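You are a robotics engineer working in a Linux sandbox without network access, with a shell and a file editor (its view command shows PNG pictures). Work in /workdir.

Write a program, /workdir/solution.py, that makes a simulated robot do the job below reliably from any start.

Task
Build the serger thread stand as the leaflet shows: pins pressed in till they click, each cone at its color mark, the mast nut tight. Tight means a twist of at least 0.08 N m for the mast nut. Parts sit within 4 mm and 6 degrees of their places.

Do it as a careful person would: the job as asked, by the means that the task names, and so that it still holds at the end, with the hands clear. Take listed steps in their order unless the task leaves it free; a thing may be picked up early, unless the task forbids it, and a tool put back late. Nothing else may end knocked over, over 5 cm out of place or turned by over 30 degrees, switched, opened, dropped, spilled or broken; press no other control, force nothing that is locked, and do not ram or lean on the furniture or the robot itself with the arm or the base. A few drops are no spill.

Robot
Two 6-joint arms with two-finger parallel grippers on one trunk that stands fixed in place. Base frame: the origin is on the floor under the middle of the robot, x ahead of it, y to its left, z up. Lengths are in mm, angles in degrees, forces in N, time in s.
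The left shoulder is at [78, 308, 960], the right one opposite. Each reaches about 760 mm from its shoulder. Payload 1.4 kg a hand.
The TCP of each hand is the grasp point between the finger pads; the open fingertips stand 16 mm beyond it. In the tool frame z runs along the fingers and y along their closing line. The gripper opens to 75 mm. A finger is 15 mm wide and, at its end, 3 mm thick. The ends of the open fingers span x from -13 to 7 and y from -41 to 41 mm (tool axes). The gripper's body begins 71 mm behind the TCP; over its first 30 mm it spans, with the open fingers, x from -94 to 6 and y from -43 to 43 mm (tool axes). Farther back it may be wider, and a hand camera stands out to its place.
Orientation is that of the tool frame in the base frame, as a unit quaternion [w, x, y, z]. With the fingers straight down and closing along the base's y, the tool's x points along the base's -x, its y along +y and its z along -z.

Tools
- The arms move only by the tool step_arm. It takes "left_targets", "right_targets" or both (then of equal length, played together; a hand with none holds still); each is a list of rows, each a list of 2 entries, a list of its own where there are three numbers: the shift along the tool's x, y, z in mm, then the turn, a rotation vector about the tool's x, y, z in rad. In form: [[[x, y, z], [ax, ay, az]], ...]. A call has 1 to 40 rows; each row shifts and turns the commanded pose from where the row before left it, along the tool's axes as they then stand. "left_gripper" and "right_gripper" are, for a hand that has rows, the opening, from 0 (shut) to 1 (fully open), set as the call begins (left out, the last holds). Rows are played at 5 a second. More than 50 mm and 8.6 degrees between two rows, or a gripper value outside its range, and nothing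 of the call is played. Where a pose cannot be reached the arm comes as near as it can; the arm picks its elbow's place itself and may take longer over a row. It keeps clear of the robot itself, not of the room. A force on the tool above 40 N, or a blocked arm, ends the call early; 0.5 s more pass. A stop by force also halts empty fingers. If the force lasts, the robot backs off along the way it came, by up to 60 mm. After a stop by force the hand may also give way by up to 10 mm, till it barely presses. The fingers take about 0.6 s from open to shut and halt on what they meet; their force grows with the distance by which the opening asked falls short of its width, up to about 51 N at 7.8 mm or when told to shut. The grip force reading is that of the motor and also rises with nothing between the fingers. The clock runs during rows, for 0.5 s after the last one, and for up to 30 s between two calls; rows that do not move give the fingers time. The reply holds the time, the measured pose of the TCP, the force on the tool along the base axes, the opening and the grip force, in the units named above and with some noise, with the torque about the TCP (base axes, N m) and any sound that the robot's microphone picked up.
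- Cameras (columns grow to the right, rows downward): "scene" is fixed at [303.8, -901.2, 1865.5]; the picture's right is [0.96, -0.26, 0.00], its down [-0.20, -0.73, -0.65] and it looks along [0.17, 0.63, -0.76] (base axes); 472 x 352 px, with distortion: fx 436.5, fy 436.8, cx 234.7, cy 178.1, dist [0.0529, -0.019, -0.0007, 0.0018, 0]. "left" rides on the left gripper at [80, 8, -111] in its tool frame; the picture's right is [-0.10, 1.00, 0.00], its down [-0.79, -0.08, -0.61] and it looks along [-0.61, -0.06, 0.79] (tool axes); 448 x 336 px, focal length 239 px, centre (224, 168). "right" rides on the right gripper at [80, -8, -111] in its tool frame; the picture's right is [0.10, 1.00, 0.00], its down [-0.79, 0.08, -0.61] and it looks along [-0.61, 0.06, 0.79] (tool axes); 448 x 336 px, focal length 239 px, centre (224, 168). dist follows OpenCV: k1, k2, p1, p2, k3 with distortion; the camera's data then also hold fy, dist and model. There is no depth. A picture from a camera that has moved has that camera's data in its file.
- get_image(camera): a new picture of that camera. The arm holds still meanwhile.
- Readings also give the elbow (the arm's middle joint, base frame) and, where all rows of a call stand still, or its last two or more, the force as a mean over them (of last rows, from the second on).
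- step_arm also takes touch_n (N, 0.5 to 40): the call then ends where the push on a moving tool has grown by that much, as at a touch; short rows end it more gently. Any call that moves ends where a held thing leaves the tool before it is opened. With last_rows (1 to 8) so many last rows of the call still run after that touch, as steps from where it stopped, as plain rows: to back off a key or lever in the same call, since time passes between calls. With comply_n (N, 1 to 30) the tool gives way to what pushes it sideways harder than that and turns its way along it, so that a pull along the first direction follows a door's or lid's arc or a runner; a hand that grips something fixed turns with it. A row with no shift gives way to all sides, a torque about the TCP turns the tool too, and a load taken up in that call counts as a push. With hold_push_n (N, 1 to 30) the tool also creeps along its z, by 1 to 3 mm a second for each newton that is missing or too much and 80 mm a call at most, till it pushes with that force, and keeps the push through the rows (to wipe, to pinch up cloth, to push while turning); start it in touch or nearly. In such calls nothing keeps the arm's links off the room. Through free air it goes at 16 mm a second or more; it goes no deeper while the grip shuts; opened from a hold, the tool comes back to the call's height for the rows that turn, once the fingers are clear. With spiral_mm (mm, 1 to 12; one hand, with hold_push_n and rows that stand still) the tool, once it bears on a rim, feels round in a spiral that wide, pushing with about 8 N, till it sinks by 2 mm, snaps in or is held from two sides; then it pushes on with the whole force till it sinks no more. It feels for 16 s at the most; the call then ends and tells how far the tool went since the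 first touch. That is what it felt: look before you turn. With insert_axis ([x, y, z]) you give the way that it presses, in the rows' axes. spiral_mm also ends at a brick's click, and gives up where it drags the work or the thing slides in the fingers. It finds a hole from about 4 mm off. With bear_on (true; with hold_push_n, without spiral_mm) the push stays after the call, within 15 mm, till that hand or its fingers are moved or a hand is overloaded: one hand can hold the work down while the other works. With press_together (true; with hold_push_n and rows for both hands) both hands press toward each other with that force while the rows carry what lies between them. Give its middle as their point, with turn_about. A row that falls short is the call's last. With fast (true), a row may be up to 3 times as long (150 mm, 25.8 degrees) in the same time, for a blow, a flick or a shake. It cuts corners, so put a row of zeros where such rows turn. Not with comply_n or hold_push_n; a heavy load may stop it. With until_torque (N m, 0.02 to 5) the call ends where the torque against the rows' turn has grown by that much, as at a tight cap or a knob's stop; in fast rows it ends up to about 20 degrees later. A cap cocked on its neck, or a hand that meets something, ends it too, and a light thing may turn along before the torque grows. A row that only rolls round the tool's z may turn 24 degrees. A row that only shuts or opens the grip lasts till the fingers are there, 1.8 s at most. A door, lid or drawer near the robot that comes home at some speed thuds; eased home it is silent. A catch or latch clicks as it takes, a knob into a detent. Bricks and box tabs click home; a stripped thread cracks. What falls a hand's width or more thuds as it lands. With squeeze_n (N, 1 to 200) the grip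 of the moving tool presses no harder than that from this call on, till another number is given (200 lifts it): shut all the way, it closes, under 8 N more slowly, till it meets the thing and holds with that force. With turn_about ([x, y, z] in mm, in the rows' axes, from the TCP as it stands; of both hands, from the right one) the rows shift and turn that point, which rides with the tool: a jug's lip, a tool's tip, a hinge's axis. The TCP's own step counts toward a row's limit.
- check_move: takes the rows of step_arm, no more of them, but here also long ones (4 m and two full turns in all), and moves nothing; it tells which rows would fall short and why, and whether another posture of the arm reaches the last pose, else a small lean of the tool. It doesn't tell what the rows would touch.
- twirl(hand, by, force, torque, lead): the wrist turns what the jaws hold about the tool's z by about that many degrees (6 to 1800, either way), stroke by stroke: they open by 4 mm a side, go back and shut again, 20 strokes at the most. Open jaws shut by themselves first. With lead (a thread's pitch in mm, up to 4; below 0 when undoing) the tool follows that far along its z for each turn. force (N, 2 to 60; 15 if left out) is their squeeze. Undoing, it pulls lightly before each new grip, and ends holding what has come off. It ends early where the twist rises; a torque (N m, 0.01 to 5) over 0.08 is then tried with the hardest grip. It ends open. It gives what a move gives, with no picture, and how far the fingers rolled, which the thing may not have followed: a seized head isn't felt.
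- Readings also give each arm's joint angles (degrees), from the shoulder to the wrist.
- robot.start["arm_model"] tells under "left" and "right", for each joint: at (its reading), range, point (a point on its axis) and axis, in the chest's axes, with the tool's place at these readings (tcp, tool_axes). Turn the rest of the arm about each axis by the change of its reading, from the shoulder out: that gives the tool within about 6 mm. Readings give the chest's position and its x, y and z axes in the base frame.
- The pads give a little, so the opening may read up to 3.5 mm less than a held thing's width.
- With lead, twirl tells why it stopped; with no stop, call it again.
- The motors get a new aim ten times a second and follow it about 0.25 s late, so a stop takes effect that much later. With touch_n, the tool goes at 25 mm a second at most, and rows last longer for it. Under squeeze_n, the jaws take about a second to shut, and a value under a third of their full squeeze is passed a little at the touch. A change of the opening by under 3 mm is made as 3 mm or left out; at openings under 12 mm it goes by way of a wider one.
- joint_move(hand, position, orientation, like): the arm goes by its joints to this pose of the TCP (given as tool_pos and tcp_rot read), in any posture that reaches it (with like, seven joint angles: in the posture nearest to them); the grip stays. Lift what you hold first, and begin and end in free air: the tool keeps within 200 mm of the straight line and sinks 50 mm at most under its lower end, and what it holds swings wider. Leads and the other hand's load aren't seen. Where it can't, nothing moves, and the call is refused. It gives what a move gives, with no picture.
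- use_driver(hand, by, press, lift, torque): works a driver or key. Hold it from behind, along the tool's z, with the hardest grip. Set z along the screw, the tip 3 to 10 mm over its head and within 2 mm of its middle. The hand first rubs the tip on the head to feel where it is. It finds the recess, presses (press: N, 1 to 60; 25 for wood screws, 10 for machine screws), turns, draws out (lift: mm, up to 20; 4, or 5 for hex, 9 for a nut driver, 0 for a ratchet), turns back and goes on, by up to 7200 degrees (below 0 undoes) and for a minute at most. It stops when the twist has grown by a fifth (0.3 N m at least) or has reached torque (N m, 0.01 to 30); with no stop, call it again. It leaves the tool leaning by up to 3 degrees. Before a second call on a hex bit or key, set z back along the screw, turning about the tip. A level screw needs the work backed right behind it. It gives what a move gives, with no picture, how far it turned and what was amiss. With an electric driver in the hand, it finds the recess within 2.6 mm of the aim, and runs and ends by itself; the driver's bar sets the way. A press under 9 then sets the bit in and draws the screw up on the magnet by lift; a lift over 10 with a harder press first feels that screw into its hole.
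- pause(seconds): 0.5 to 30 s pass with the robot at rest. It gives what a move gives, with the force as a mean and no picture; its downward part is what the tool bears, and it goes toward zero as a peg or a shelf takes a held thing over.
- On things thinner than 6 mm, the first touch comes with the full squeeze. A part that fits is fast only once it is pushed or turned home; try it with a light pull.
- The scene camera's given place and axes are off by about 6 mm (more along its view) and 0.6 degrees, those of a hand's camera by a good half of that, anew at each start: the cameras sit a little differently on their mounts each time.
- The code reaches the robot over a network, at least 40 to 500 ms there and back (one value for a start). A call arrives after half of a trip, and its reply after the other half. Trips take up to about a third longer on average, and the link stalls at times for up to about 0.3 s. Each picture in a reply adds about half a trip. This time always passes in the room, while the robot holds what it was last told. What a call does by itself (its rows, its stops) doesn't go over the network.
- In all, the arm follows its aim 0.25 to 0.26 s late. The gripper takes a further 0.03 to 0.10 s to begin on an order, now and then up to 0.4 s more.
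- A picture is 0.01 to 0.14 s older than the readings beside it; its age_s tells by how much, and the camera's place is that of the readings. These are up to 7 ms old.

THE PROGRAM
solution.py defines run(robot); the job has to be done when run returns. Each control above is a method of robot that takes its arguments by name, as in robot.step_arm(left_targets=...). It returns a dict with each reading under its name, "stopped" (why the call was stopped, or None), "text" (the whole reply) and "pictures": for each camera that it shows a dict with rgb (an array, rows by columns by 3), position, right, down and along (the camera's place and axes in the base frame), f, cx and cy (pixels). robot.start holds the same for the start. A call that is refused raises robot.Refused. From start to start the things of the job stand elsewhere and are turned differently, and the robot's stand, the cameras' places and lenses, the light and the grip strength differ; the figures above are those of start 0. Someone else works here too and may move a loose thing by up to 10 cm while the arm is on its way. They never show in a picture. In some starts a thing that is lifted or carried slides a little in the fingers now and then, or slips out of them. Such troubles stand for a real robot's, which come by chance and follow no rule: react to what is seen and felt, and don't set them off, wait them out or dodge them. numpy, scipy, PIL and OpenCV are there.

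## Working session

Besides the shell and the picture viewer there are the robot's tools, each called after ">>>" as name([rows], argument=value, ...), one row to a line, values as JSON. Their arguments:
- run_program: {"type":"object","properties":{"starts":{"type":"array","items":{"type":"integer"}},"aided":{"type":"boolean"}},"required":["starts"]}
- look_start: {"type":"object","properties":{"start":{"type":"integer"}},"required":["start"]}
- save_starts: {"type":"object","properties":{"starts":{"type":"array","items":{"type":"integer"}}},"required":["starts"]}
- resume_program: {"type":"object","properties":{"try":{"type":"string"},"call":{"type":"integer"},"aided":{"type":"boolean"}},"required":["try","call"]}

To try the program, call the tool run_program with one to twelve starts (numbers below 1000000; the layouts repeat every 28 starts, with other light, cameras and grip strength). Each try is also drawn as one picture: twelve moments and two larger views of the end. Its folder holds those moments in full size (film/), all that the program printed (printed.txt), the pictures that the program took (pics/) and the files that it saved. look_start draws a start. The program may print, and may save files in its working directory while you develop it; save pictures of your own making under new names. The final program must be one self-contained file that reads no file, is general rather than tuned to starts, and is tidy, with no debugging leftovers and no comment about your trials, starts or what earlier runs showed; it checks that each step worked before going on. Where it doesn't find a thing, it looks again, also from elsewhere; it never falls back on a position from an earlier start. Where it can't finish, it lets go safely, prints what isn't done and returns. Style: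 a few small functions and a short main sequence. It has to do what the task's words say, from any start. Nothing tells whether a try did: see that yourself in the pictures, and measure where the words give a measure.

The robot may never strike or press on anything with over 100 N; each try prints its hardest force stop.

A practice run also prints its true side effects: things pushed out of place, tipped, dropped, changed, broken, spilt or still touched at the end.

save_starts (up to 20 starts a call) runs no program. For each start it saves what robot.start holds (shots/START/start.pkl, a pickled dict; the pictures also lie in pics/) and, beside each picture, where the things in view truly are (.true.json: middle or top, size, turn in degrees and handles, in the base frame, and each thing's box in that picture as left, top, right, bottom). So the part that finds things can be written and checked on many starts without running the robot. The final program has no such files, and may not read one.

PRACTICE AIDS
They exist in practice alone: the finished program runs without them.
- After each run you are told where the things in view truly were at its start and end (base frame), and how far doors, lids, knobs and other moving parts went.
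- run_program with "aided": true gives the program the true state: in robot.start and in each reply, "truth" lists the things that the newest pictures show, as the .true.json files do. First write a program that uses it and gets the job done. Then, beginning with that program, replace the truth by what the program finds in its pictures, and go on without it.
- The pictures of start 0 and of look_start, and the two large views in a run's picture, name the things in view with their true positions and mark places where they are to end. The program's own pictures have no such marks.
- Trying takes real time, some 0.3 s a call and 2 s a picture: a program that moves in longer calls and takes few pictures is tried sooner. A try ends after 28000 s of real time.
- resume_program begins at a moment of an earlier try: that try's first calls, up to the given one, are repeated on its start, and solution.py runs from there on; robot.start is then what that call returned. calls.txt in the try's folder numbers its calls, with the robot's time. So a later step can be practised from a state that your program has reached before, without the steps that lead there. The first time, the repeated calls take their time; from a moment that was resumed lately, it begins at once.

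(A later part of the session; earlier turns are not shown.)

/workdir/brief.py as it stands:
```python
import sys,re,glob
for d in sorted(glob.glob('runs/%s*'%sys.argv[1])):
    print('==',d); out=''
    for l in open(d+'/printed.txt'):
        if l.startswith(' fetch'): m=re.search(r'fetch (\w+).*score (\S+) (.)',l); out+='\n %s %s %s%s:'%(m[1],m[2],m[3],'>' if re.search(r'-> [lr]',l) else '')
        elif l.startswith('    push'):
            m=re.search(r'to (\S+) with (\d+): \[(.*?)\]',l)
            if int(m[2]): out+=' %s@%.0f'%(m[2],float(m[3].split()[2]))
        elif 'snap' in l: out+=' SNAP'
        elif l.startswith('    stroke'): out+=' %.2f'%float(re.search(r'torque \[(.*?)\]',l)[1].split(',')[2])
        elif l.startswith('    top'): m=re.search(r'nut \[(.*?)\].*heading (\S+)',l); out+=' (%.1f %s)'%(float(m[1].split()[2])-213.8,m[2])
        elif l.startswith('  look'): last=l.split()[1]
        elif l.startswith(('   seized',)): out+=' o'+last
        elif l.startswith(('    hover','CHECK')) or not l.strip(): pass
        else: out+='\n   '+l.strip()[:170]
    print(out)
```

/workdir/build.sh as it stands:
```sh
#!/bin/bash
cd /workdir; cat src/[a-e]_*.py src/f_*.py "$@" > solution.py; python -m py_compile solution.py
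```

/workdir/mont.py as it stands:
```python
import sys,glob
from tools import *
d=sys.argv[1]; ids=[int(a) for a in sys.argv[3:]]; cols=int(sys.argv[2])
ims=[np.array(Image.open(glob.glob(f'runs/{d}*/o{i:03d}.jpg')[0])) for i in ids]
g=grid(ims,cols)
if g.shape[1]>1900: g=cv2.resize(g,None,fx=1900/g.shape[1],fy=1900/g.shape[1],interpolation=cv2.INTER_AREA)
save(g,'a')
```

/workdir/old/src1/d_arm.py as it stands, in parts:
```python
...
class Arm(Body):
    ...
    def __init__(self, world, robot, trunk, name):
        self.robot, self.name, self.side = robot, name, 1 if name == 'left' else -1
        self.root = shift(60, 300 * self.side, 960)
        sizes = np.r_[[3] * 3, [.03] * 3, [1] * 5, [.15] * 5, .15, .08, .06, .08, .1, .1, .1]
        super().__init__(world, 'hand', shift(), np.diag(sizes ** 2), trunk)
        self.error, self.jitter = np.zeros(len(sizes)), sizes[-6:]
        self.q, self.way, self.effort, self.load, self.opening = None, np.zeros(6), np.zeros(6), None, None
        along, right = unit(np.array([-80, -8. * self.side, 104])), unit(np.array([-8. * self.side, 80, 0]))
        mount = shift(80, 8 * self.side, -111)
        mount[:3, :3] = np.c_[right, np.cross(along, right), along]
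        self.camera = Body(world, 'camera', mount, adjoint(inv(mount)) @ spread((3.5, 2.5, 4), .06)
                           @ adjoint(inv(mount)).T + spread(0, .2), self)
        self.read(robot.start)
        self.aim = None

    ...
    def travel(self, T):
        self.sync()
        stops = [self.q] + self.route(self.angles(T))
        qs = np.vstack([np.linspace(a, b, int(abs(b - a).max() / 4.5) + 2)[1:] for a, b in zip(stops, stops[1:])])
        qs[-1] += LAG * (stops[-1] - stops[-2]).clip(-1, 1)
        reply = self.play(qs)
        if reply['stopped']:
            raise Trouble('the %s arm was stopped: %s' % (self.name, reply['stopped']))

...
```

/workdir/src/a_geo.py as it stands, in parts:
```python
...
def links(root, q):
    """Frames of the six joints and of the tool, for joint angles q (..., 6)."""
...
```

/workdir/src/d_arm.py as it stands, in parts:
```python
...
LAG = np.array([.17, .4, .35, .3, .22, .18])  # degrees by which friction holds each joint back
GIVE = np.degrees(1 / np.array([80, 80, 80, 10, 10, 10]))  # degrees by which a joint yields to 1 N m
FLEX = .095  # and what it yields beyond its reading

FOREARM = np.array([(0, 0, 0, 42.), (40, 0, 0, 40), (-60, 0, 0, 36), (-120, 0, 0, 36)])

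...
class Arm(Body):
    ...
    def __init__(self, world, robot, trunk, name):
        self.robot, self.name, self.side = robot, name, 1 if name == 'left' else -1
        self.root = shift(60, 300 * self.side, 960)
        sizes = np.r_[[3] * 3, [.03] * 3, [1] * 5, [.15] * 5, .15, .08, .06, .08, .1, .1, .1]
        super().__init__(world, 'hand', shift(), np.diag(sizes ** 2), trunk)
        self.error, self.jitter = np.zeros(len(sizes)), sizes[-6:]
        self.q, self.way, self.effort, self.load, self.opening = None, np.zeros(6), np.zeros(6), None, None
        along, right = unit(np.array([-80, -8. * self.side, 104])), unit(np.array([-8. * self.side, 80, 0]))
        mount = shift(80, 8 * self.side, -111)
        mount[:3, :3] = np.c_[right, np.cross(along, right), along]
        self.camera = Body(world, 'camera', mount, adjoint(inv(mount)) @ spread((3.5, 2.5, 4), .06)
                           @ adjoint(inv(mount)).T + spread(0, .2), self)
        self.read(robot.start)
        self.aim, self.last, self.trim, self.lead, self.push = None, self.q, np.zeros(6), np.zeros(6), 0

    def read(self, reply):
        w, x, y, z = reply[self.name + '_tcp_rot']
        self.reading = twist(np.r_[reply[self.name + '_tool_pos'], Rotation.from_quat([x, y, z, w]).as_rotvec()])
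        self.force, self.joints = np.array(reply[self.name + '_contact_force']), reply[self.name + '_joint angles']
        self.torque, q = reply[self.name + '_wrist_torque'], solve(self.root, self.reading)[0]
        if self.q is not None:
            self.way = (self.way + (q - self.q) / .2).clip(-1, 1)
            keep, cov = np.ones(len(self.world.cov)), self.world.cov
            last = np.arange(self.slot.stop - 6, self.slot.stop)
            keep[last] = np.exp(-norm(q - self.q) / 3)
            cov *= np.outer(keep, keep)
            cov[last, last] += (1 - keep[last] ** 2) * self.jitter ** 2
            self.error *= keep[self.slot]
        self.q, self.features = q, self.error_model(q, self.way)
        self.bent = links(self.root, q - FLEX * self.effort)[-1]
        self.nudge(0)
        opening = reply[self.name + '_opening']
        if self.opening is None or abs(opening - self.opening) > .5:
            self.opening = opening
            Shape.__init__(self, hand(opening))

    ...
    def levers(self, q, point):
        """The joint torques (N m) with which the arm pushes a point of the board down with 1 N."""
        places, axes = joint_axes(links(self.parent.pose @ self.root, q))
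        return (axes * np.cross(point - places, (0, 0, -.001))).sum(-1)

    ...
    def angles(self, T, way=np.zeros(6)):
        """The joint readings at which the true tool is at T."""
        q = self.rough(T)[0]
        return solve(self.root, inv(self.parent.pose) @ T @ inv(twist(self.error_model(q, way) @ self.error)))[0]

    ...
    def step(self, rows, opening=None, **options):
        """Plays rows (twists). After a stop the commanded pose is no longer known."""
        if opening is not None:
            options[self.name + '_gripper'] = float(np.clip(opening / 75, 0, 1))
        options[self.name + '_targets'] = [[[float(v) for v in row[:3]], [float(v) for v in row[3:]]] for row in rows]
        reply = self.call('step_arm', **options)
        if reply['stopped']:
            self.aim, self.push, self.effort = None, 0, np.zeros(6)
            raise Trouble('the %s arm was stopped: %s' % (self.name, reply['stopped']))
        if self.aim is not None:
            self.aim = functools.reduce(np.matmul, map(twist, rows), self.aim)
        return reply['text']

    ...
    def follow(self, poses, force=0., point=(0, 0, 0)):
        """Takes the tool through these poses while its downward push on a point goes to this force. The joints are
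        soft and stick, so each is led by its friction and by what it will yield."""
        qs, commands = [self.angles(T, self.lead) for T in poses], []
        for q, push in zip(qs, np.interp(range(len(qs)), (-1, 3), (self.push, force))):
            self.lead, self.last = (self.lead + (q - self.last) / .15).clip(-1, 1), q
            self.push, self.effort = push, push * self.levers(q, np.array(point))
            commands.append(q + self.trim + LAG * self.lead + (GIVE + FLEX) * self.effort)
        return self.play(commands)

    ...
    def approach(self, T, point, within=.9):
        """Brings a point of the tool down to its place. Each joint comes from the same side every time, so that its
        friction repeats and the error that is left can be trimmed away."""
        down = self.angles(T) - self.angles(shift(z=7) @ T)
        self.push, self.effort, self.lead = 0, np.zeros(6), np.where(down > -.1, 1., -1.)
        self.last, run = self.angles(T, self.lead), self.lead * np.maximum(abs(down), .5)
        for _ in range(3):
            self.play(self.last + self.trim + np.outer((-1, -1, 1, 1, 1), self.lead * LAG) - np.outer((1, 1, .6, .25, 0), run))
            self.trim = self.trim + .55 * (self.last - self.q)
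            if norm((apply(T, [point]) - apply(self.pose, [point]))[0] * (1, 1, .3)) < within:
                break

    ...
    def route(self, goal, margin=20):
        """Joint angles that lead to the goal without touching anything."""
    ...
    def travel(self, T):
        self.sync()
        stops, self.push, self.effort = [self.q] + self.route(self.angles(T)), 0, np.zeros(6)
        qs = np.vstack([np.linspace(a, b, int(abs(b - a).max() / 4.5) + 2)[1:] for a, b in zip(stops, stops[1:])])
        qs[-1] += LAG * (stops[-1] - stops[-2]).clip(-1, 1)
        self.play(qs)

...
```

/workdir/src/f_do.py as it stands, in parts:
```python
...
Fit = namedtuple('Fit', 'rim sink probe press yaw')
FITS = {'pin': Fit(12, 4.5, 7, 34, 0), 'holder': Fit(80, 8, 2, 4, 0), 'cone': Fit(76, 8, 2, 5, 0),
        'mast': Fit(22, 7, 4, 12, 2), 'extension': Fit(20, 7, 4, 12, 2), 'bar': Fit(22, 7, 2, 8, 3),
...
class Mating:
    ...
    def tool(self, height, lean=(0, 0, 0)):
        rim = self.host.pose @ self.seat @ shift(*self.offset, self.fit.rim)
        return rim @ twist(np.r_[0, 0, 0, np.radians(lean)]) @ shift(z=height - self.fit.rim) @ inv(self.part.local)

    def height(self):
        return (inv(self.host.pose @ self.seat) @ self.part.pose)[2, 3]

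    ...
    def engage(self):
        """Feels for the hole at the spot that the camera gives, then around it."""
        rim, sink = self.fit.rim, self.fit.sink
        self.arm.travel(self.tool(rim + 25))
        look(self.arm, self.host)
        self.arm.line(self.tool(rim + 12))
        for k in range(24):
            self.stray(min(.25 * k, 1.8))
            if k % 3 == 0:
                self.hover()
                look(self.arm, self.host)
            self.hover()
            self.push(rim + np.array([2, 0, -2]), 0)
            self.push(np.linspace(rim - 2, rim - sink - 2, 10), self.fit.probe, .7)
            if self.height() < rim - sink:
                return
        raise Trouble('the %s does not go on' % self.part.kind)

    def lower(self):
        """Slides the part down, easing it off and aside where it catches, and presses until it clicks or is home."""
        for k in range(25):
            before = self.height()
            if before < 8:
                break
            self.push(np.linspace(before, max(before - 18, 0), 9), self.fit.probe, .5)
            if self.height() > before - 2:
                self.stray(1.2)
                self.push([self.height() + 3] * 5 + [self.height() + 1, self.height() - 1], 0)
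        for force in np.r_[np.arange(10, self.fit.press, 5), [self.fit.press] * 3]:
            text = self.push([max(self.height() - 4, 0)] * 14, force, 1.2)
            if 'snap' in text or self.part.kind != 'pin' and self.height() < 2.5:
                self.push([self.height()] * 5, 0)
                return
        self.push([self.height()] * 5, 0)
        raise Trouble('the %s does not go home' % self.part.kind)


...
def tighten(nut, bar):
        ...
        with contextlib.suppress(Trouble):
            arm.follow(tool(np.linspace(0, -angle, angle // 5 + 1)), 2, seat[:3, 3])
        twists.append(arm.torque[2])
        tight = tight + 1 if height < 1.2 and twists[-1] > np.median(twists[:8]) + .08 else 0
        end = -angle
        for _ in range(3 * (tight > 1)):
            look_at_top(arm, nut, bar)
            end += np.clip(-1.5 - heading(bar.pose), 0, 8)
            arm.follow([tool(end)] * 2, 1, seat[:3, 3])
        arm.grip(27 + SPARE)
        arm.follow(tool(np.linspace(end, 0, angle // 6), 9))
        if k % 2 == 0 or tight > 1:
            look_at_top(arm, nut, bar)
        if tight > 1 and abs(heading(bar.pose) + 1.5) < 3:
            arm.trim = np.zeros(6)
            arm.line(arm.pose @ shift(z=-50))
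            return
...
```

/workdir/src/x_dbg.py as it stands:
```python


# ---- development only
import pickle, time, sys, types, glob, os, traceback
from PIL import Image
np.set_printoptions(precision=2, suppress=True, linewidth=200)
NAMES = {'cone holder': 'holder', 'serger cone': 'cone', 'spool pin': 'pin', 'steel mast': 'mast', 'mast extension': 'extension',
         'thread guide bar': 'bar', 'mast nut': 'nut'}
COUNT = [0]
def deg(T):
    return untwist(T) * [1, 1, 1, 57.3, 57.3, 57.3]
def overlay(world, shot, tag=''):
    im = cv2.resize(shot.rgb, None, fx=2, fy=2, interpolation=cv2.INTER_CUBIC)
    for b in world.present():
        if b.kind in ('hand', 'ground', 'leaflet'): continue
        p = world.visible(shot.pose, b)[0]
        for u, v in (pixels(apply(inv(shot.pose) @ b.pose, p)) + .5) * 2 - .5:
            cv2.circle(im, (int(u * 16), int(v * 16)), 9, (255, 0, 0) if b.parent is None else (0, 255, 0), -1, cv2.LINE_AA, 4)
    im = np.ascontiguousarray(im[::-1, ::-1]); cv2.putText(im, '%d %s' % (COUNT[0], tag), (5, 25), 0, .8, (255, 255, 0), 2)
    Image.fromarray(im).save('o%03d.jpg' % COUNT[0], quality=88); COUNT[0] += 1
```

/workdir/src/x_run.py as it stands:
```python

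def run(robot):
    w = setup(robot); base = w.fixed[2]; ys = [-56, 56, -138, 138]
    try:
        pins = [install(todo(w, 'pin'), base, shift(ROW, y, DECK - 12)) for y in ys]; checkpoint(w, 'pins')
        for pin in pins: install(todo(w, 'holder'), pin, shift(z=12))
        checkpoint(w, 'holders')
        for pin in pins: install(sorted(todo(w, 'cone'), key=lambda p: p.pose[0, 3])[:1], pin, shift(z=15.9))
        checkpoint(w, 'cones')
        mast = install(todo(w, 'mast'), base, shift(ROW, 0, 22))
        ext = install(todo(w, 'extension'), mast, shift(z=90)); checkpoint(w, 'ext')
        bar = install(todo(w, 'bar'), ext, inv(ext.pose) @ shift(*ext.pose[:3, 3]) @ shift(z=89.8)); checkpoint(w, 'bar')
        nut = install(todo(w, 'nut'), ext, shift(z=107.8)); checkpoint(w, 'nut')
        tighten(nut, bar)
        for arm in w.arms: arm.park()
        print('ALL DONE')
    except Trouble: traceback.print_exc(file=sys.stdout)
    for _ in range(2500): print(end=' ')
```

```bash
cd /workdir && python - <<'E'
import re
p='src/d_arm.py'; s=open(p).read()
s=s.replace("""GIVE = np.degrees(1 / np.array([80, 80, 80, 10, 10, 10]))  # degrees by which a joint yields to 1 N m
FLEX = .095  # and what it yields beyond its reading

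""","""GIVE = np.degrees(1 / np.array([80, 80, 80, 10, 10, 10])) + .07  # degrees by which a joint yields to 1 N m
""")
s=s.replace("self.q, self.way, self.effort, self.load, self.opening = None, np.zeros(6), np.zeros(6), None, None","self.q, self.way, self.load, self.opening = None, np.zeros(6), None, None")
s=s.replace("self.aim, self.last, self.trim, self.lead, self.push = None, self.q, np.zeros(6), np.zeros(6), 0","self.aim, self.last, self.trim, self.lead = None, self.q, np.zeros(6), np.zeros(6)")
s=s.replace("        self.bent = links(self.root, q - FLEX * self.effort)[-1]\n","")
s=s.replace("self.bent","self.reading")
s=s.replace("self.aim, self.push, self.effort = None, 0, np.zeros(6)","self.aim = None")
s=s.replace('''        """Takes the tool through these poses while its downward push on a point goes to this force. The joints are
        soft and stick, so each is led by its friction and by what it will yield."""
        qs, commands = [self.angles(T, self.lead) for T in poses], []
        for q, push in zip(qs, np.interp(range(len(qs)), (-1, 3), (self.push, force))):
            self.lead, self.last = (self.lead + (q - self.last) / .15).clip(-1, 1), q
            self.push, self.effort = push, push * self.levers(q, np.array(point))
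            commands.append(q + self.trim + LAG * self.lead + (GIVE + FLEX) * self.effort)
''','''        """Takes the tool through these poses, pushing a point down with this force and easing off at the end. The
        joints are soft and stick, so each is led by its friction and by what it will yield."""
        qs, commands = [self.angles(T, self.lead) for T in poses], []
        qs += qs[-1:] * 4 * (force > 0)
        for q, push in zip(qs, np.interp(range(len(qs)), (-1, 3, len(qs) - 5, len(qs) - 2), (0, force, force, 0))):
            self.lead, self.last = (self.lead + (q - self.last) / .15).clip(-1, 1), q
            commands.append(q + self.trim + LAG * self.lead + GIVE * push * self.levers(q, np.array(point)))
''')
s=s.replace("self.push, self.effort, self.lead = 0, np.zeros(6), np.where(down > -.1, 1., -1.)","self.lead = np.where(down > -.1, 1., -1.)")
s=s.replace("stops, self.push, self.effort = [self.q] + self.route(self.angles(T)), 0, np.zeros(6)","stops = [self.q] + self.route(self.angles(T))")
open(p,'w').write(s)
p='src/f_do.py'; s=open(p).read()
s=s.replace("'pin': Fit(12, 4.5, 7, 34, 0)","'pin': Fit(12, 3.8, 7, 34, 0)")
s=s.replace("np.linspace(rim - 2, rim - sink - 2, 10)","np.linspace(rim - 2, rim - sink - 3, 10)")
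s=s.replace("""            if 'snap' in text or self.part.kind != 'pin' and self.height() < 2.5:
                self.push([self.height()] * 5, 0)
                return
        self.push([self.height()] * 5, 0)
""","""            if 'snap' in text or self.part.kind != 'pin' and self.height() < 2.5:
                return
""")
s=s.replace("if before < 8:","if before < 8.5:")
s=s.replace("arm.follow([tool(end)] * 2, 1, seat[:3, 3])","arm.follow([tool(end)] * 2)")
open(p,'w').write(s)
E
grep -n "push\|effort" src/d_arm.py; ./build.sh src/x_dbg.py src/x_log.py src/x_exp.py src/x_run.py
```

```text
70:        """The joint torques (N m) with which the arm pushes a point of the board down with 1 N."""
127:        """Takes the tool through these poses, pushing a point down with this force and easing off at the end. The
131:        for q, push in zip(qs, np.interp(range(len(qs)), (-1, 3, len(qs) - 5, len(qs) - 2), (0, force, force, 0))):
133:            commands.append(q + self.trim + LAG * self.lead + GIVE * push * self.levers(q, np.array(point)))
```

>>> run_program(starts=[0,5], aided=true)

```text
start 0: the program crashed; ended at 104 s after 60 calls; force stops 0; side effects: stand pin3 is still touched; picture: runs/020_start0/film.png
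truly, at the start (base frame, mm): cone holder middle [580.0, -275.0, 768.0], turned -90.0 degrees; serger cone middle [688.0, 341.0, 803.0], turned -170.0 degrees; cone holder middle [406.0, -315.0, 768.0], turned -63.0 degrees; serger cone middle [575.0, 325.0, 803.0], turned -90.0 degrees; cone holder middle [670.0, -275.0, 768.0], turned -90.0 degrees; serger cone middle [665.0, 233.0, 803.0], turned -90.0 degrees; cone holder middle [671.0, -379.0, 768.0], turned -176.0 degrees; serger cone middle [575.0, 233.0, 803.0], turned -90.0 degrees; steel mast middle [500.0, -260.0, 806.0], turned -90.0 degrees; mast extension middle [500.0, -320.0, 807.0], turned -90.0 degrees; thread guide bar middle [447.0, -44.0, 757.0], turned 79.0 degrees; spool pin middle [495.0, 345.0, 799.0], turned -90.0 degrees; spool pin middle [495.0, 299.0, 799.0], turned -90.0 degrees; spool pin middle [495.0, 253.0, 799.0], turned -90.0 degrees; spool pin middle [495.0, 207.0, 799.0], turned -90.0 degrees; mast nut middle [520.0, -449.0, 754.0], turned 36.0 degrees
truly, at the end (base frame, mm): cone holder middle [580.0, -275.0, 768.0], turned -90.0 degrees; serger cone middle [688.0, 341.0, 803.0], turned -170.0 degrees; cone holder middle [406.0, -315.0, 768.0], turned -63.0 degrees; serger cone middle [575.0, 325.0, 803.0], turned -90.0 degrees; cone holder middle [670.0, -275.0, 768.0], turned -90.0 degrees; serger cone middle [665.0, 233.0, 803.0], turned -90.0 degrees; cone holder middle [671.0, -379.0, 768.0], turned -176.0 degrees; serger cone middle [575.0, 233.0, 803.0], turned -90.0 degrees; steel mast middle [500.0, -260.0, 806.0], turned -90.0 degrees; mast extension middle [500.0, -320.0, 807.0], turned -90.0 degrees; thread guide bar middle [447.0, -44.0, 757.0], turned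 79.0 degrees; spool pin middle [495.0, 345.0, 799.0], turned -90.0 degrees; spool pin middle [495.0, 299.0, 799.0], turned -90.0 degrees; spool pin middle [495.0, 253.0, 799.0], turned -90.0 degrees; spool pin middle [611.0, -75.0, 813.0], turned -61.0 degrees; mast nut middle [520.0, -449.0, 754.0], turned 36.0 degrees
8 13.19  0.09 -0.59  0.3 ] F [1.  0.4 1.1] open 10.6
    push #42 to 5.2 with 7: [ 3.92  1.06 13.44  0.28 -1.24  0.41] F [3.7 0.3 1.6] open 10.6
    hover [-0.13 -0.34] [ 1.46  0.13 15.72  0.21 -0.17  0.32] calls 3 trim [ 0.02 -0.15 -0.06  0.09  0.01  0.03]
    push #46 to 10.0 with 0: [ 1.95  1.36 12.8   0.39 -0.36  0.2 ] F [-1.6 -1.2  2. ] open 10.6
    push #47 to 5.2 with 7: [ 1.94  0.77 12.91  0.33 -0.78  0.2 ] F [-11.6  -2.2   0.1] open 10.6
    hover [-0.14 -0.38] [ 0.02 -0.09 14.43 -0.28 -0.06 -0.18] calls 2 trim [-0.06 -0.22 -0.21  0.13  0.17 -0.01]
    push #50 to 10.0 with 0: [ 0.33  1.51 13.22  0.1  -0.13  0.18] F [-2.3  0.1 -0.2] open 10.6
    push #51 to 5.2 with 7: [ 1.41  1.52 13.21  0.52 -0.55  0.35] F [-6.1 -1.1  0.3] open 10.6
    hover [-0.13  0.13] [-0.32  0.49 14.62 -0.09  0.11 -0.33] calls 3 trim [-0.14 -0.18 -0.41  0.3   0.31 -0.22]
  look 10 #55 right tool [ 0.54 -0.6  -0.3   0.1   0.08  0.07] mat 0.89 racks 0.80 base 0.82 pin 0.82 | pin [ 0.37  0.34 -0.17  0.33 -0.36  0.07]
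    hover [-0.13  0.13] [ 0.35 -0.22 17.15 -0.25 -0.18  0.2 ] calls 3 trim [-0.06 -0.28 -0.01 -0.12  0.24  0.02]
    push #59 to 10.0 with 0: [ 0.82 -0.07 12.28 -0.33 -0.4   0.1 ] F [-7.9 -2.6  1.7] open 10.6
    push #60 to 5.2 with 7: [-0.46 -0.43  7.52  0.14 -0.04 -0.12] F [1.  0.1 0.1] open 10.6
Traceback (most recent call last):
  File "solution.py", line 1184, in run
    pins = [install(todo(w, 'pin'), base, shift(ROW, y, DECK - 12)) for y in ys]; checkpoint(w, 'pins')
            ~~~~~~~^^^^^^^^^^^^^^^^^^^^^^^^^^^^^^^^^^^^^^^^^^^^^^^^
  File "solution.py", line 990, in install
    mating.lower()
    ~~~~~~~~~~~~^^
  File "solution.py", line 950, in lower
    text = self.push([max(self.height() - 4, 0)] * 14, force, 1.2)
  File "solution.py", line 1113, in g
    r = f(*a, **k)
  File "solution.py", line 919, in push
    return self.arm.follow([self.tool(h, lean) for h, lean in zip(heights, leans)], force, point)
           ~~~~~~~~~~~~~~~^^^^^^^^^^^^^^^^^^^^^^^^^^^^^^^^^^^^^^^^^^^^^^^^^^^^^^^^^^^^^^^^^^^^^^^
  File "solution.py", line 1113, in g
    r = f(*a, **k)
  File "solution.py", line 577, in follow
    qs += qs[-1:] * 4 * (force > 0)
          ~~~~~~~~~~~~^~~~~~~~~~~~~
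TypeError: can't multiply sequence by non-int of type 'numpy.bool'

start 5: the program crashed; ended at 74 s after 43 calls; force stops 0; side effects: stand pin3 is still touched; picture: runs/020_start5/film.png
truly, at the start (base frame, mm): cone holder middle [502.0, -249.0, 768.0], turned -176.0 degrees; serger cone middle [735.0, 322.0, 763.0], turned 79.0 degrees; cone holder middle [336.0, -300.0, 768.0], turned 143.0 degrees; serger cone middle [453.0, 330.0, 803.0], turned 93.0 degrees; cone holder middle [589.0, -259.0, 768.0], turned 29.0 degrees; serger cone middle [553.0, 231.0, 803.0], turned -102.0 degrees; cone holder middle [542.0, -357.0, 768.0], turned 94.0 degrees; serger cone middle [467.0, 253.0, 803.0], turned 17.0 degrees; steel mast middle [400.0, -260.0, 806.0], turned -90.0 degrees; mast extension middle [400.0, -320.0, 807.0], turned -90.0 degrees; thread guide bar middle [395.0, -20.0, 757.0], turned -89.0 degrees; spool pin middle [395.0, 345.0, 799.0], turned -90.0 degrees; spool pin middle [395.0, 299.0, 799.0], turned -90.0 degrees; spool pin middle [395.0, 253.0, 799.0], turned -90.0 degrees; spool pin middle [395.0, 207.0, 799.0], turned -90.0 degrees; mast nut middle [445.0, -457.0, 753.0], turned 6.0 degrees
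truly, at the end (base frame, mm): cone holder middle [502.0, -249.0, 768.0], turned -176.0 degrees; serger cone middle [735.0, 322.0, 763.0], turned 79.0 degrees; cone holder middle [336.0, -300.0, 768.0], turned 143.0 degrees; serger cone middle [453.0, 330.0, 803.0], turned 93.0 degrees; cone holder middle [589.0, -259.0, 768.0], turned 29.0 degrees; serger cone middle [553.0, 231.0, 803.0], turned -102.0 degrees; cone holder middle [542.0, -357.0, 768.0], turned 94.0 degrees; serger cone middle [467.0, 253.0, 803.0], turned 17.0 degrees; steel mast middle [400.0, -260.0, 806.0], turned -90.0 degrees; mast extension middle [400.0, -320.0, 807.0], turned -90.0 degrees; thread guide bar middle [395.0, -20.0, 757.0], turned -88.0 degrees; spool pin middle [395.0, 345.0, 799.0], turned -90.0 degrees; spool pin middle [395.0, 299.0, 799.0], turned -90.0 degrees; spool pin middle [395.0, 253.0, 799.0], turned -90.0 degrees; spool pin middle [510.0, -76.0, 812.0], turned -120.0 degrees; mast nut middle [445.0, -457.0, 753.0], turned 6.0 degrees
 -1.14  0.91  0.2   0.1   0.08] mat 0.83 racks 0.93 base 0.91 pin 0.80 | pin [ 0.01 -0.   -0.01  0.    0.09 -0.01]
  look 5 #20 left tool [-0.01 -1.37  0.3   0.17  0.09  0.1 ] mat 0.61 racks 0.93 base 0.91 pin 0.89 | pin [ 0.07 -0.   -0.11 -0.03 -0.11 -0.01]
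  look 6 #25 left tool [ 0.32 -0.13 -0.31  0.01  0.14 -0.02] mat 0.58 racks 0.93 base 0.87 pin 0.92 | pin [ 0.05 -0.01 -0.06  0.05 -0.08 -0.  ]
   seized pin width 10.5 of 11.4 miss [-4.83 -0.17 -3.05  0.09 -0.92 -0.31]
  look 7 #31 left tool [ 0.67 -0.14  0.06  0.02  0.09  0.03] mat 0.81 racks 0.96 base 0.93 pin 0.78 | pin [ 0.82 -0.22  0.8  -0.07 -0.41  0.  ]
  look 8 #33 left tool [ 6.86 -0.78  5.5  -0.19  0.86  0.34] mat 0.95 racks 0.71 base 0.95 pin 0.87 | pin [ 0.68 -0.39  0.06 -0.25 -0.4   0.  ]
    hover [0. 0.] [ 0.73  0.64 14.39 -0.21 -0.05  0.3 ] calls 3 trim [ 0.04 -0.11 -0.52  0.37  0.05  0.08]
  look 9 #38 left tool [ 1.34  0.35  0.71 -0.06  0.21  0.15] mat 0.98 racks 0.78 base 0.94 pin 0.86 | pin [-0.95  0.15  0.04  0.07  0.5  -0.02]
    hover [0. 0.] [ 0.85  0.39 18.16 -0.26 -0.23  0.2 ] calls 3 trim [-0.04 -0.14 -0.36  0.21  0.23  0.01]
    push #42 to 10.0 with 0: [ 0.58  2.15 11.51  0.14 -0.06  0.31] F [-9.1  7.4 -0.9] open 10.5
    push #43 to 5.2 with 7: [ 0.46  0.65  6.09 -0.07  0.03  0.25] F [ 6.1 -4.9 -1.8] open 10.5
Traceback (most recent call last):
  File "solution.py", line 1184, in run
    pins = [install(todo(w, 'pin'), base, shift(ROW, y, DECK - 12)) for y in ys]; checkpoint(w, 'pins')
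            ~~~~~~~^^^^^^^^^^^^^^^^^^^^^^^^^^^^^^^^^^^^^^^^^^^^^^^^
  File "solution.py", line 990, in install
    mating.lower()
    ~~~~~~~~~~~~^^
  File "solution.py", line 950, in lower
    text = self.push([max(self.height() - 4, 0)] * 14, force, 1.2)
  File "solution.py", line 1113, in g
    r = f(*a, **k)
  File "solution.py", line 919, in push
    return self.arm.follow([self.tool(h, lean) for h, lean in zip(heights, leans)], force, point)
           ~~~~~~~~~~~~~~~^^^^^^^^^^^^^^^^^^^^^^^^^^^^^^^^^^^^^^^^^^^^^^^^^^^^^^^^^^^^^^^^^^^^^^^
  File "solution.py", line 1113, in g
    r = f(*a, **k)
  File "solution.py", line 577, in follow
    qs += qs[-1:] * 4 * (force > 0)
          ~~~~~~~~~~~~^~~~~~~~~~~~~
TypeError: can't multiply sequence by non-int of type 'numpy.bool'
```

```bash
cd /workdir && sed -i 's/qs += qs\[-1:\] \* 4 \* (force > 0)/qs += qs[-1:] * (4 if force else 0)/' src/d_arm.py && sed -i "s/'pin': Fit(12, 3.8, 7, 34, 0)/'pin': Fit(12, 2.5, 7, 34, 0)/; s/np.linspace(rim - 2, rim - sink - 3, 10)/np.linspace(rim - 2, rim - sink - 4, 10)/; s/if before < 8.5:/if before < 9.5:/" src/f_do.py && ./build.sh src/x_dbg.py src/x_log.py src/x_exp.py src/x_run.py
```

```text
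(no output)
```

>>> run_program(starts=[0,5], aided=true)

```text
start 0: the program ran to its end; ended at 580 s after 310 calls; force stops 0; side effects: none; picture: runs/021_start0/film.png
truly, at the start (base frame, mm): cone holder middle [580.0, -275.0, 768.0], turned -90.0 degrees; serger cone middle [688.0, 341.0, 803.0], turned -170.0 degrees; cone holder middle [406.0, -315.0, 768.0], turned -63.0 degrees; serger cone middle [575.0, 325.0, 803.0], turned -90.0 degrees; cone holder middle [670.0, -275.0, 768.0], turned -90.0 degrees; serger cone middle [665.0, 233.0, 803.0], turned -90.0 degrees; cone holder middle [671.0, -379.0, 768.0], turned -176.0 degrees; serger cone middle [575.0, 233.0, 803.0], turned -90.0 degrees; steel mast middle [500.0, -260.0, 806.0], turned -90.0 degrees; mast extension middle [500.0, -320.0, 807.0], turned -90.0 degrees; thread guide bar middle [447.0, -44.0, 757.0], turned 79.0 degrees; spool pin middle [495.0, 345.0, 799.0], turned -90.0 degrees; spool pin middle [495.0, 299.0, 799.0], turned -90.0 degrees; spool pin middle [495.0, 253.0, 799.0], turned -90.0 degrees; spool pin middle [495.0, 207.0, 799.0], turned -90.0 degrees; mast nut middle [520.0, -449.0, 754.0], turned 36.0 degrees
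truly, at the end (base frame, mm): cone holder middle [610.0, 118.0, 790.0], turned -76.0 degrees; serger cone middle [688.0, 341.0, 803.0], turned -170.0 degrees; cone holder middle [610.0, -76.0, 790.0], turned -35.0 degrees; serger cone middle [575.0, 325.0, 803.0], turned -90.0 degrees; cone holder middle [610.0, -158.0, 790.0], turned -104.0 degrees; serger cone middle [665.0, 233.0, 803.0], turned -90.0 degrees; cone holder middle [610.0, 36.0, 790.0], turned -146.0 degrees; serger cone middle [631.0, 287.0, 774.0], turned -11.0 degrees; steel mast middle [500.0, -260.0, 806.0], turned -90.0 degrees; mast extension middle [500.0, -320.0, 807.0], turned -90.0 degrees; thread guide bar middle [447.0, -44.0, 757.0], turned 79.0 degrees; spool pin middle [609.0, 118.0, 807.0], turned -105.0 degrees; spool pin middle [610.0, 36.0, 807.0], turned -119.0 degrees; spool pin middle [610.0, -158.0, 807.0], turned -75.0 degrees; spool pin middle [610.0, -76.0, 807.0], turned -60.0 degrees; mast nut middle [520.0, -450.0, 754.0], turned 37.0 degrees

start 5: the program ran to its end; ended at 420 s after 225 calls; force stops 0; side effects: none; picture: runs/021_start5/film.png
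truly, at the start (base frame, mm): cone holder middle [502.0, -249.0, 768.0], turned -176.0 degrees; serger cone middle [735.0, 322.0, 763.0], turned 79.0 degrees; cone holder middle [336.0, -300.0, 768.0], turned 143.0 degrees; serger cone middle [453.0, 330.0, 803.0], turned 93.0 degrees; cone holder middle [589.0, -259.0, 768.0], turned 29.0 degrees; serger cone middle [553.0, 231.0, 803.0], turned -102.0 degrees; cone holder middle [542.0, -357.0, 768.0], turned 94.0 degrees; serger cone middle [467.0, 253.0, 803.0], turned 17.0 degrees; steel mast middle [400.0, -260.0, 806.0], turned -90.0 degrees; mast extension middle [400.0, -320.0, 807.0], turned -90.0 degrees; thread guide bar middle [395.0, -20.0, 757.0], turned -89.0 degrees; spool pin middle [395.0, 345.0, 799.0], turned -90.0 degrees; spool pin middle [395.0, 299.0, 799.0], turned -90.0 degrees; spool pin middle [395.0, 253.0, 799.0], turned -90.0 degrees; spool pin middle [395.0, 207.0, 799.0], turned -90.0 degrees; mast nut middle [445.0, -457.0, 753.0], turned 6.0 degrees
truly, at the end (base frame, mm): cone holder middle [469.0, -306.0, 768.0], turned -177.0 degrees; serger cone middle [735.0, 322.0, 763.0], turned 79.0 degrees; cone holder middle [336.0, -300.0, 768.0], turned 143.0 degrees; serger cone middle [453.0, 330.0, 803.0], turned 93.0 degrees; cone holder middle [509.0, -76.0, 790.0], turned 63.0 degrees; serger cone middle [553.0, 231.0, 803.0], turned -102.0 degrees; cone holder middle [510.0, 36.0, 790.0], turned 126.0 degrees; serger cone middle [467.0, 253.0, 803.0], turned 17.0 degrees; steel mast middle [400.0, -260.0, 806.0], turned -90.0 degrees; mast extension middle [400.0, -320.0, 807.0], turned -90.0 degrees; thread guide bar middle [395.0, -20.0, 757.0], turned -88.0 degrees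; spool pin middle [510.0, 118.0, 807.0], turned -121.0 degrees; spool pin middle [510.0, -158.0, 807.0], turned -75.0 degrees; spool pin middle [509.0, 35.0, 807.0], turned -105.0 degrees; spool pin middle [509.0, -76.0, 807.0], turned -120.0 degrees; mast nut middle [445.0, -457.0, 753.0], turned 6.0 degrees
```

```bash
cd /workdir; python brief.py 021
```

```text
== runs/021_start0

 pin 0.81 r: o6 7@13 7@7 10@6 15@3 SNAP 20@2
 pin 0.95 l: o13 7@13 7@5 SNAP 10@-0
 pin 0.77 r: o20 7@6 10@4 SNAP 15@1
 pin 0.97 l: o27 7@5 10@4 SNAP 15@-1
 holder 0.89 r: o34 2@65 2@43 2@20 2@-0 4@-0
 holder 0.85 r: o41 2@66 2@44 2@20 2@0 4@4 4@3 4@1
 holder 0.86 r: o48 2@64 2@40 2@15 2@0 4@1
 holder 0.88 r: o55
   put down at [-60. -60.   0.]
 holder 0.87 l: o61 2@66 2@44 2@20 2@0 4@0
 cone 0.89 l:
   Traceback (most recent call last):
   File "solution.py", line 1187, in run
   for pin in pins: install(sorted(todo(w, 'cone'), key=lambda p: p.pose[0, 3])[:1], pin, shift(z=15.9))
   ~~~~~~~^^^^^^^^^^^^^^^^^^^^^^^^^^^^^^^^^^^^^^^^^^^^^^^^^^^^^^^^^^^^^^^^^^^^^^^^^^^^^
   File "solution.py", line 987, in install
   arm = bring(parts, host.pose @ seat)
   File "solution.py", line 983, in bring
   return fetch(part, how)
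   File "solution.py", line 1113, in g
   r = f(*a, **k)
   File "solution.py", line 866, in fetch
   seize(how.first, part)
   ~~~~~^^^^^^^^^^^^^^^^^
   File "solution.py", line 1113, in g
   r = f(*a, **k)
   File "solution.py", line 848, in seize
   raise Trouble('missed the ' + part.kind)
   <run_path>.Trouble: missed the cone
== runs/021_start5

 pin 0.96 l: o6 7@5 10@3 SNAP 15@-1
 pin 0.99 l: o13 7@5 10@3 15@2 SNAP 20@-1
 pin 0.78 r: o20 7@5 10@2 SNAP 15@0
 pin 0.98 l: o27 7@6 10@4 15@3 SNAP 20@-1
 holder 0.91 r: o34 2@67 2@47 2@25 2@4 4@1
 holder 0.88 r: o41 2@65 2@45 2@24 2@1 4@2
 holder 0.89 r:
   Traceback (most recent call last):
   File "solution.py", line 1185, in run
   for pin in pins: install(todo(w, 'holder'), pin, shift(z=12))
   ~~~~~~~^^^^^^^^^^^^^^^^^^^^^^^^^^^^^^^^^^^^^
   File "solution.py", line 987, in install
   arm = bring(parts, host.pose @ seat)
   File "solution.py", line 983, in bring
   return fetch(part, how)
   File "solution.py", line 1113, in g
   r = f(*a, **k)
   File "solution.py", line 866, in fetch
   seize(how.first, part)
   ~~~~~^^^^^^^^^^^^^^^^^
   File "solution.py", line 1113, in g
   r = f(*a, **k)
   File "solution.py", line 848, in seize
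   raise Trouble('missed the ' + part.kind)
   <run_path>.Trouble: missed the holder
```

View /workdir/runs/021_start0/film.png

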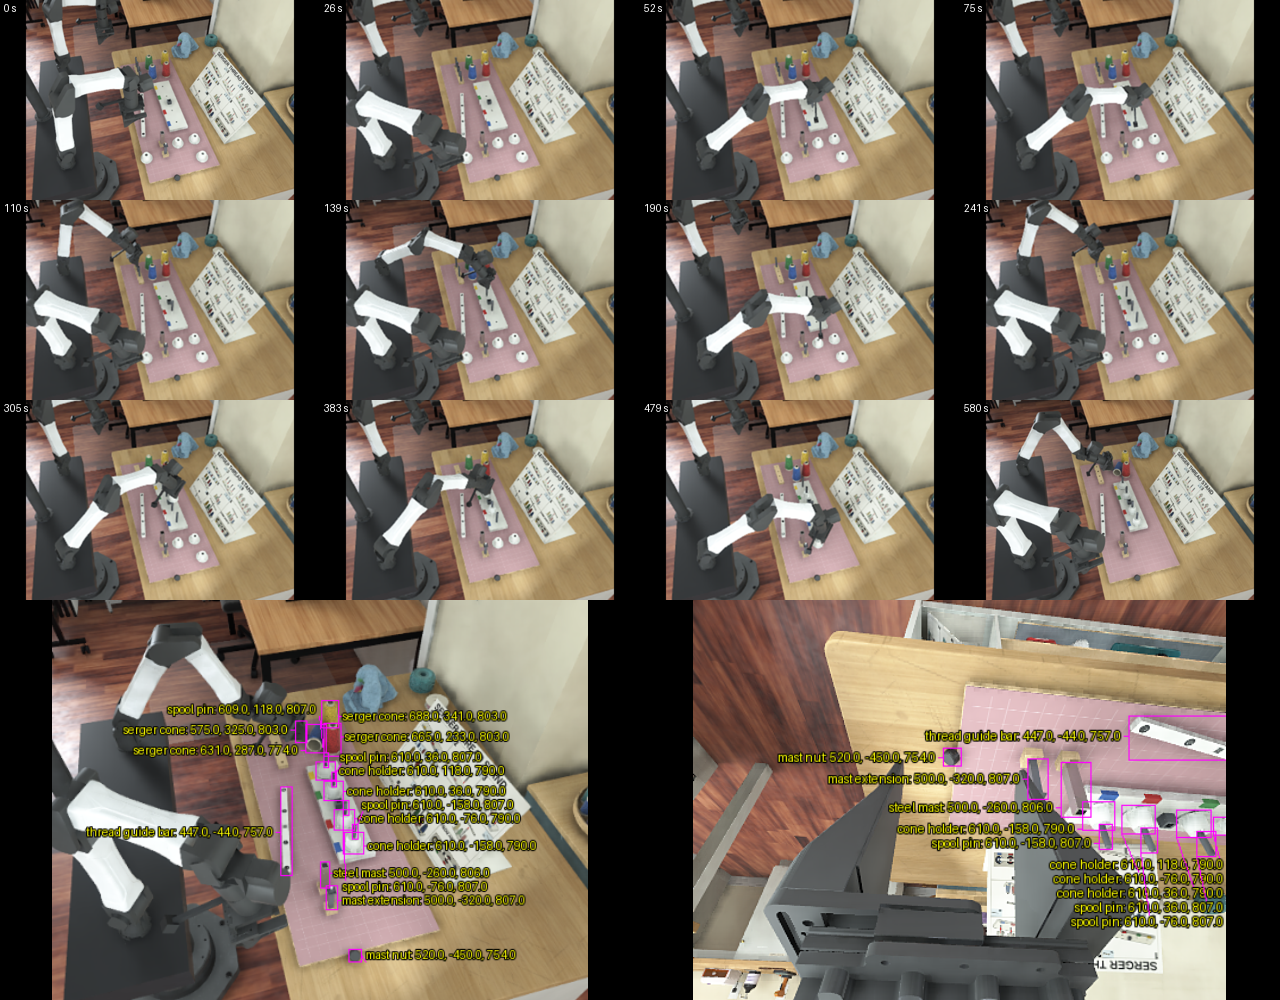

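```bash
cd /workdir && grep -n -A8 "fetch cone" runs/021_start0/printed.txt | cut -c1-260; tac runs/021_start5/printed.txt | grep -m1 -B8 "fetch holder" | tac | cut -c1-260; ls runs/021_start0/o*.jpg | tail -1;  ls runs/021_start5/o*.jpg | tail -1; python mont.py 021_start0 2 65 66 67 68
```

```text
156: fetch cone [ 10. 253.  -0.] score 0.89 left at [ 0.  0. 72.] dir [ 0.87  0.   -0.5 ] w 46 ->  
157-  look 66 #296 left tool [ 0.26  1.65  0.38 -0.26  0.04 -0.08] mat 0.71 base 0.92 cone 0.13 | cone [ 0.01 -0.11  0.06  0.17  0.03  0.01]
158-  look 67 #301 left tool [ 0.31  0.45 -0.03 -0.1   0.05  0.07] mat 0.67 base 0.79 cone 0.11 | cone [ 0.03 -0.09  0.04  0.13  0.05  0.  ]
159-  look 68 #306 left tool [-1.03 -2.15 -0.24  0.28 -0.17  0.02] mat 0.60 base 0.66 cone 0.08 | cone [ 0.07  0.09 -0.04 -0.19  0.16 -0.  ]
160-Traceback (most recent call last):
161-  File "solution.py", line 1187, in run
162-    for pin in pins: install(sorted(todo(w, 'cone'), key=lambda p: p.pose[0, 3])[:1], pin, shift(z=15.9))
163-                     ~~~~~~~^^^^^^^^^^^^^^^^^^^^^^^^^^^^^^^^^^^^^^^^^^^^^^^^^^^^^^^^^^^^^^^^^^^^^^^^^^^^^
164-  File "solution.py", line 987, in install
 fetch holder [  37. -229.   -0.] score 0.89 right at [-2.  1. 26.] dir [ 0.27 -0.15 -0.95] w 39 ->  
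  look 46 #215 right tool [-0.49  0.79  0.21 -0.13 -0.08 -0.05] mat 1.00 racks 0.90 base 0.99 holder 0.07 | holder [ 0.   -0.   -0.02 -0.    0.   -0.  ]
  look 47 #218 right tool [-0.07  0.4   0.32 -0.06 -0.06  0.02] mat 1.00 racks 0.83 base 0.94 holder 0.04 | holder [-0.02 -0.06 -0.    0.03 -0.01 -0.  ]
  look 48 #223 right tool [-0.18  0.12  0.43  0.01 -0.05  0.02] mat 0.97 racks 0.92 base 0.99 holder 0.04 | holder [ 0.04 -0.02  0.04  0.04  0.07  0.  ]
Traceback (most recent call last):
  File "solution.py", line 1185, in run
    for pin in pins: install(todo(w, 'holder'), pin, shift(z=12))
                     ~~~~~~~^^^^^^^^^^^^^^^^^^^^^^^^^^^^^^^^^^^^^
  File "solution.py", line 987, in install
runs/021_start0/o068.jpg
runs/021_start5/o048.jpg
```

View /workdir/v/a.png

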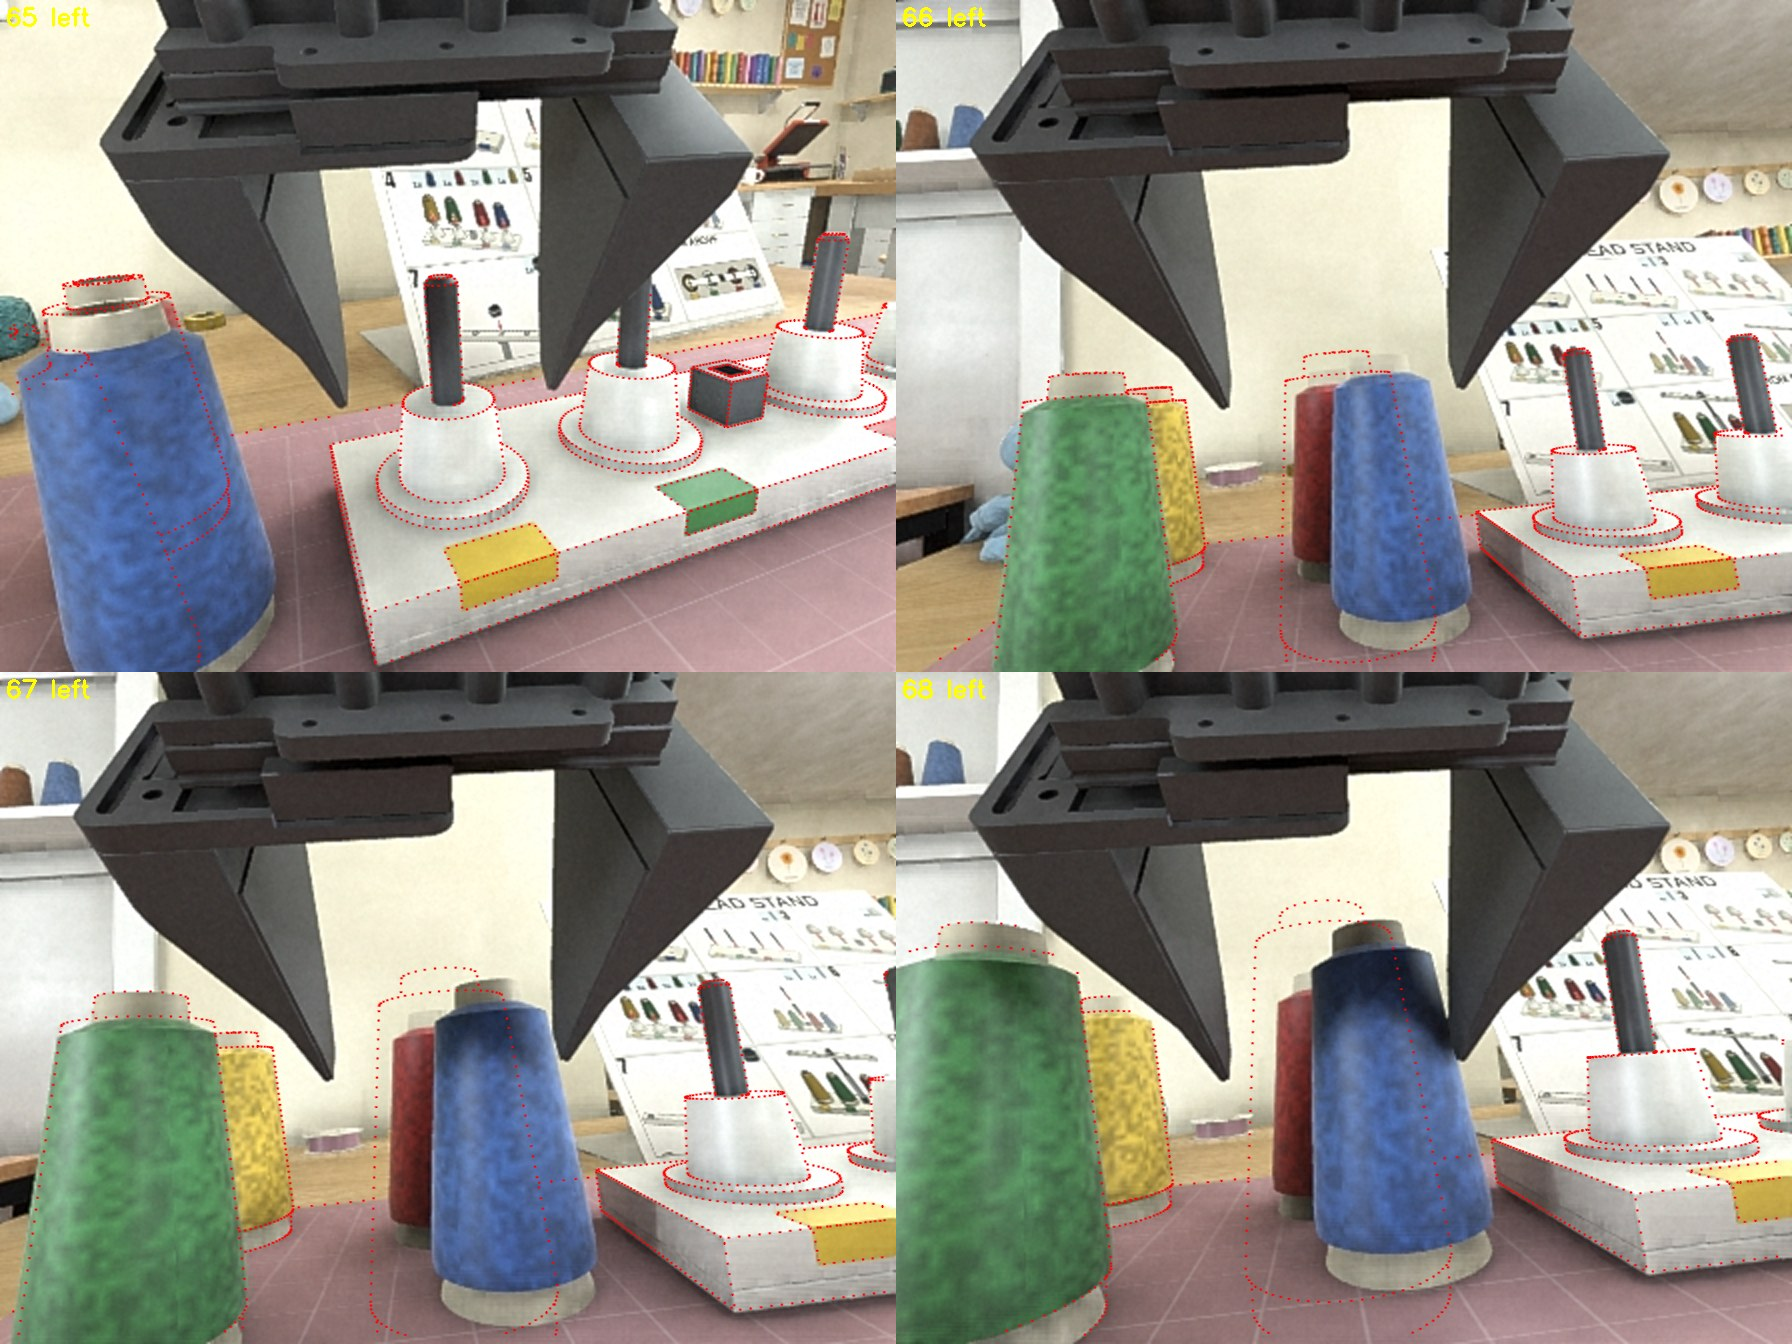

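```bash
cd /workdir && ls -l --time-style=full-iso runs/021_start0/pics | awk '{print $7,$9}' | sed -n '1~12p'; ls -l --time-style=full-iso runs/021_start5/ | awk '{print $7,$9}' | sed -n '1~8p'; ls -l --time-style=full-iso runs/021_start0/ | awk '{print $7,$9}' | sed -n '1~8p'; sed -n 1,45p runs/021_start0/calls.txt | cut -c1-150
```

```text
 
00:00:00.000000000 011_right.png
00:00:00.000000000 039_right.png
00:00:00.000000000 076_left.png
00:00:00.000000000 115_right.png
00:00:00.000000000 151_left.png
00:00:00.000000000 181_right.png
00:00:00.000000000 206_right.png
00:00:00.000000000 231_right.png
00:00:00.000000000 263_right.png
00:00:00.000000000 294_right.png
00:00:00.000000000 317_left.png
00:00:00.000000000 350_left.png
 
08:04:16.246720638 o003.jpg
08:06:26.479201537 o011.jpg
08:08:52.927606675 o019.jpg
08:11:04.942013475 o027.jpg
08:13:41.610020083 o035.jpg
08:15:31.882024734 o043.jpg
08:04:00.855835530 solution.py
 
08:04:12.621996084 o002.jpg
08:07:18.982003945 o010.jpg
08:09:49.986417887 o018.jpg
08:12:01.301926001 o026.jpg
08:14:20.283998029 o034.jpg
08:16:20.759964900 o042.jpg
08:18:59.158033477 o050.jpg
08:21:17.602547098 o058.jpg
08:23:25.691262574 o066.jpg
1 1.3 s joint_move
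2 3.6 s step_arm
3 3.8 s get_image
4 6.5 s step_arm
5 6.7 s get_image
6 10.6 s step_arm
7 11.5 s joint_move
8 13.2 s step_arm
9 13.4 s get_image
10 16.0 s step_arm
11 16.2 s get_image
12 19.9 s step_arm
13 25.6 s step_arm
14 32.3 s step_arm
15 32.4 s get_image
16 34.2 s step_arm
17 35.1 s step_arm
18 36.0 s step_arm
19 36.9 s step_arm
20 37.1 s get_image
21 38.7 s step_arm
22 39.6 s step_arm
23 40.6 s step_arm
24 41.6 s step_arm
25 41.7 s get_image
26 43.1 s step_arm
27 44.6 s step_arm
28 46.3 s step_arm
29 46.5 s get_image
30 52.0 s step_arm
31 52.2 s get_image
32 53.9 s step_arm
33 55.6 s step_arm
34 57.4 s step_arm
35 59.1 s step_arm
36 59.3 s get_image
37 61.5 s step_arm
38 62.9 s step_arm
39 66.5 s step_arm
40 68.2 s step_arm
41 69.9 s step_arm
42 71.2 s step_arm
43 74.7 s step_arm
44 79.0 s step_arm
45 83.7 s step_arm
```

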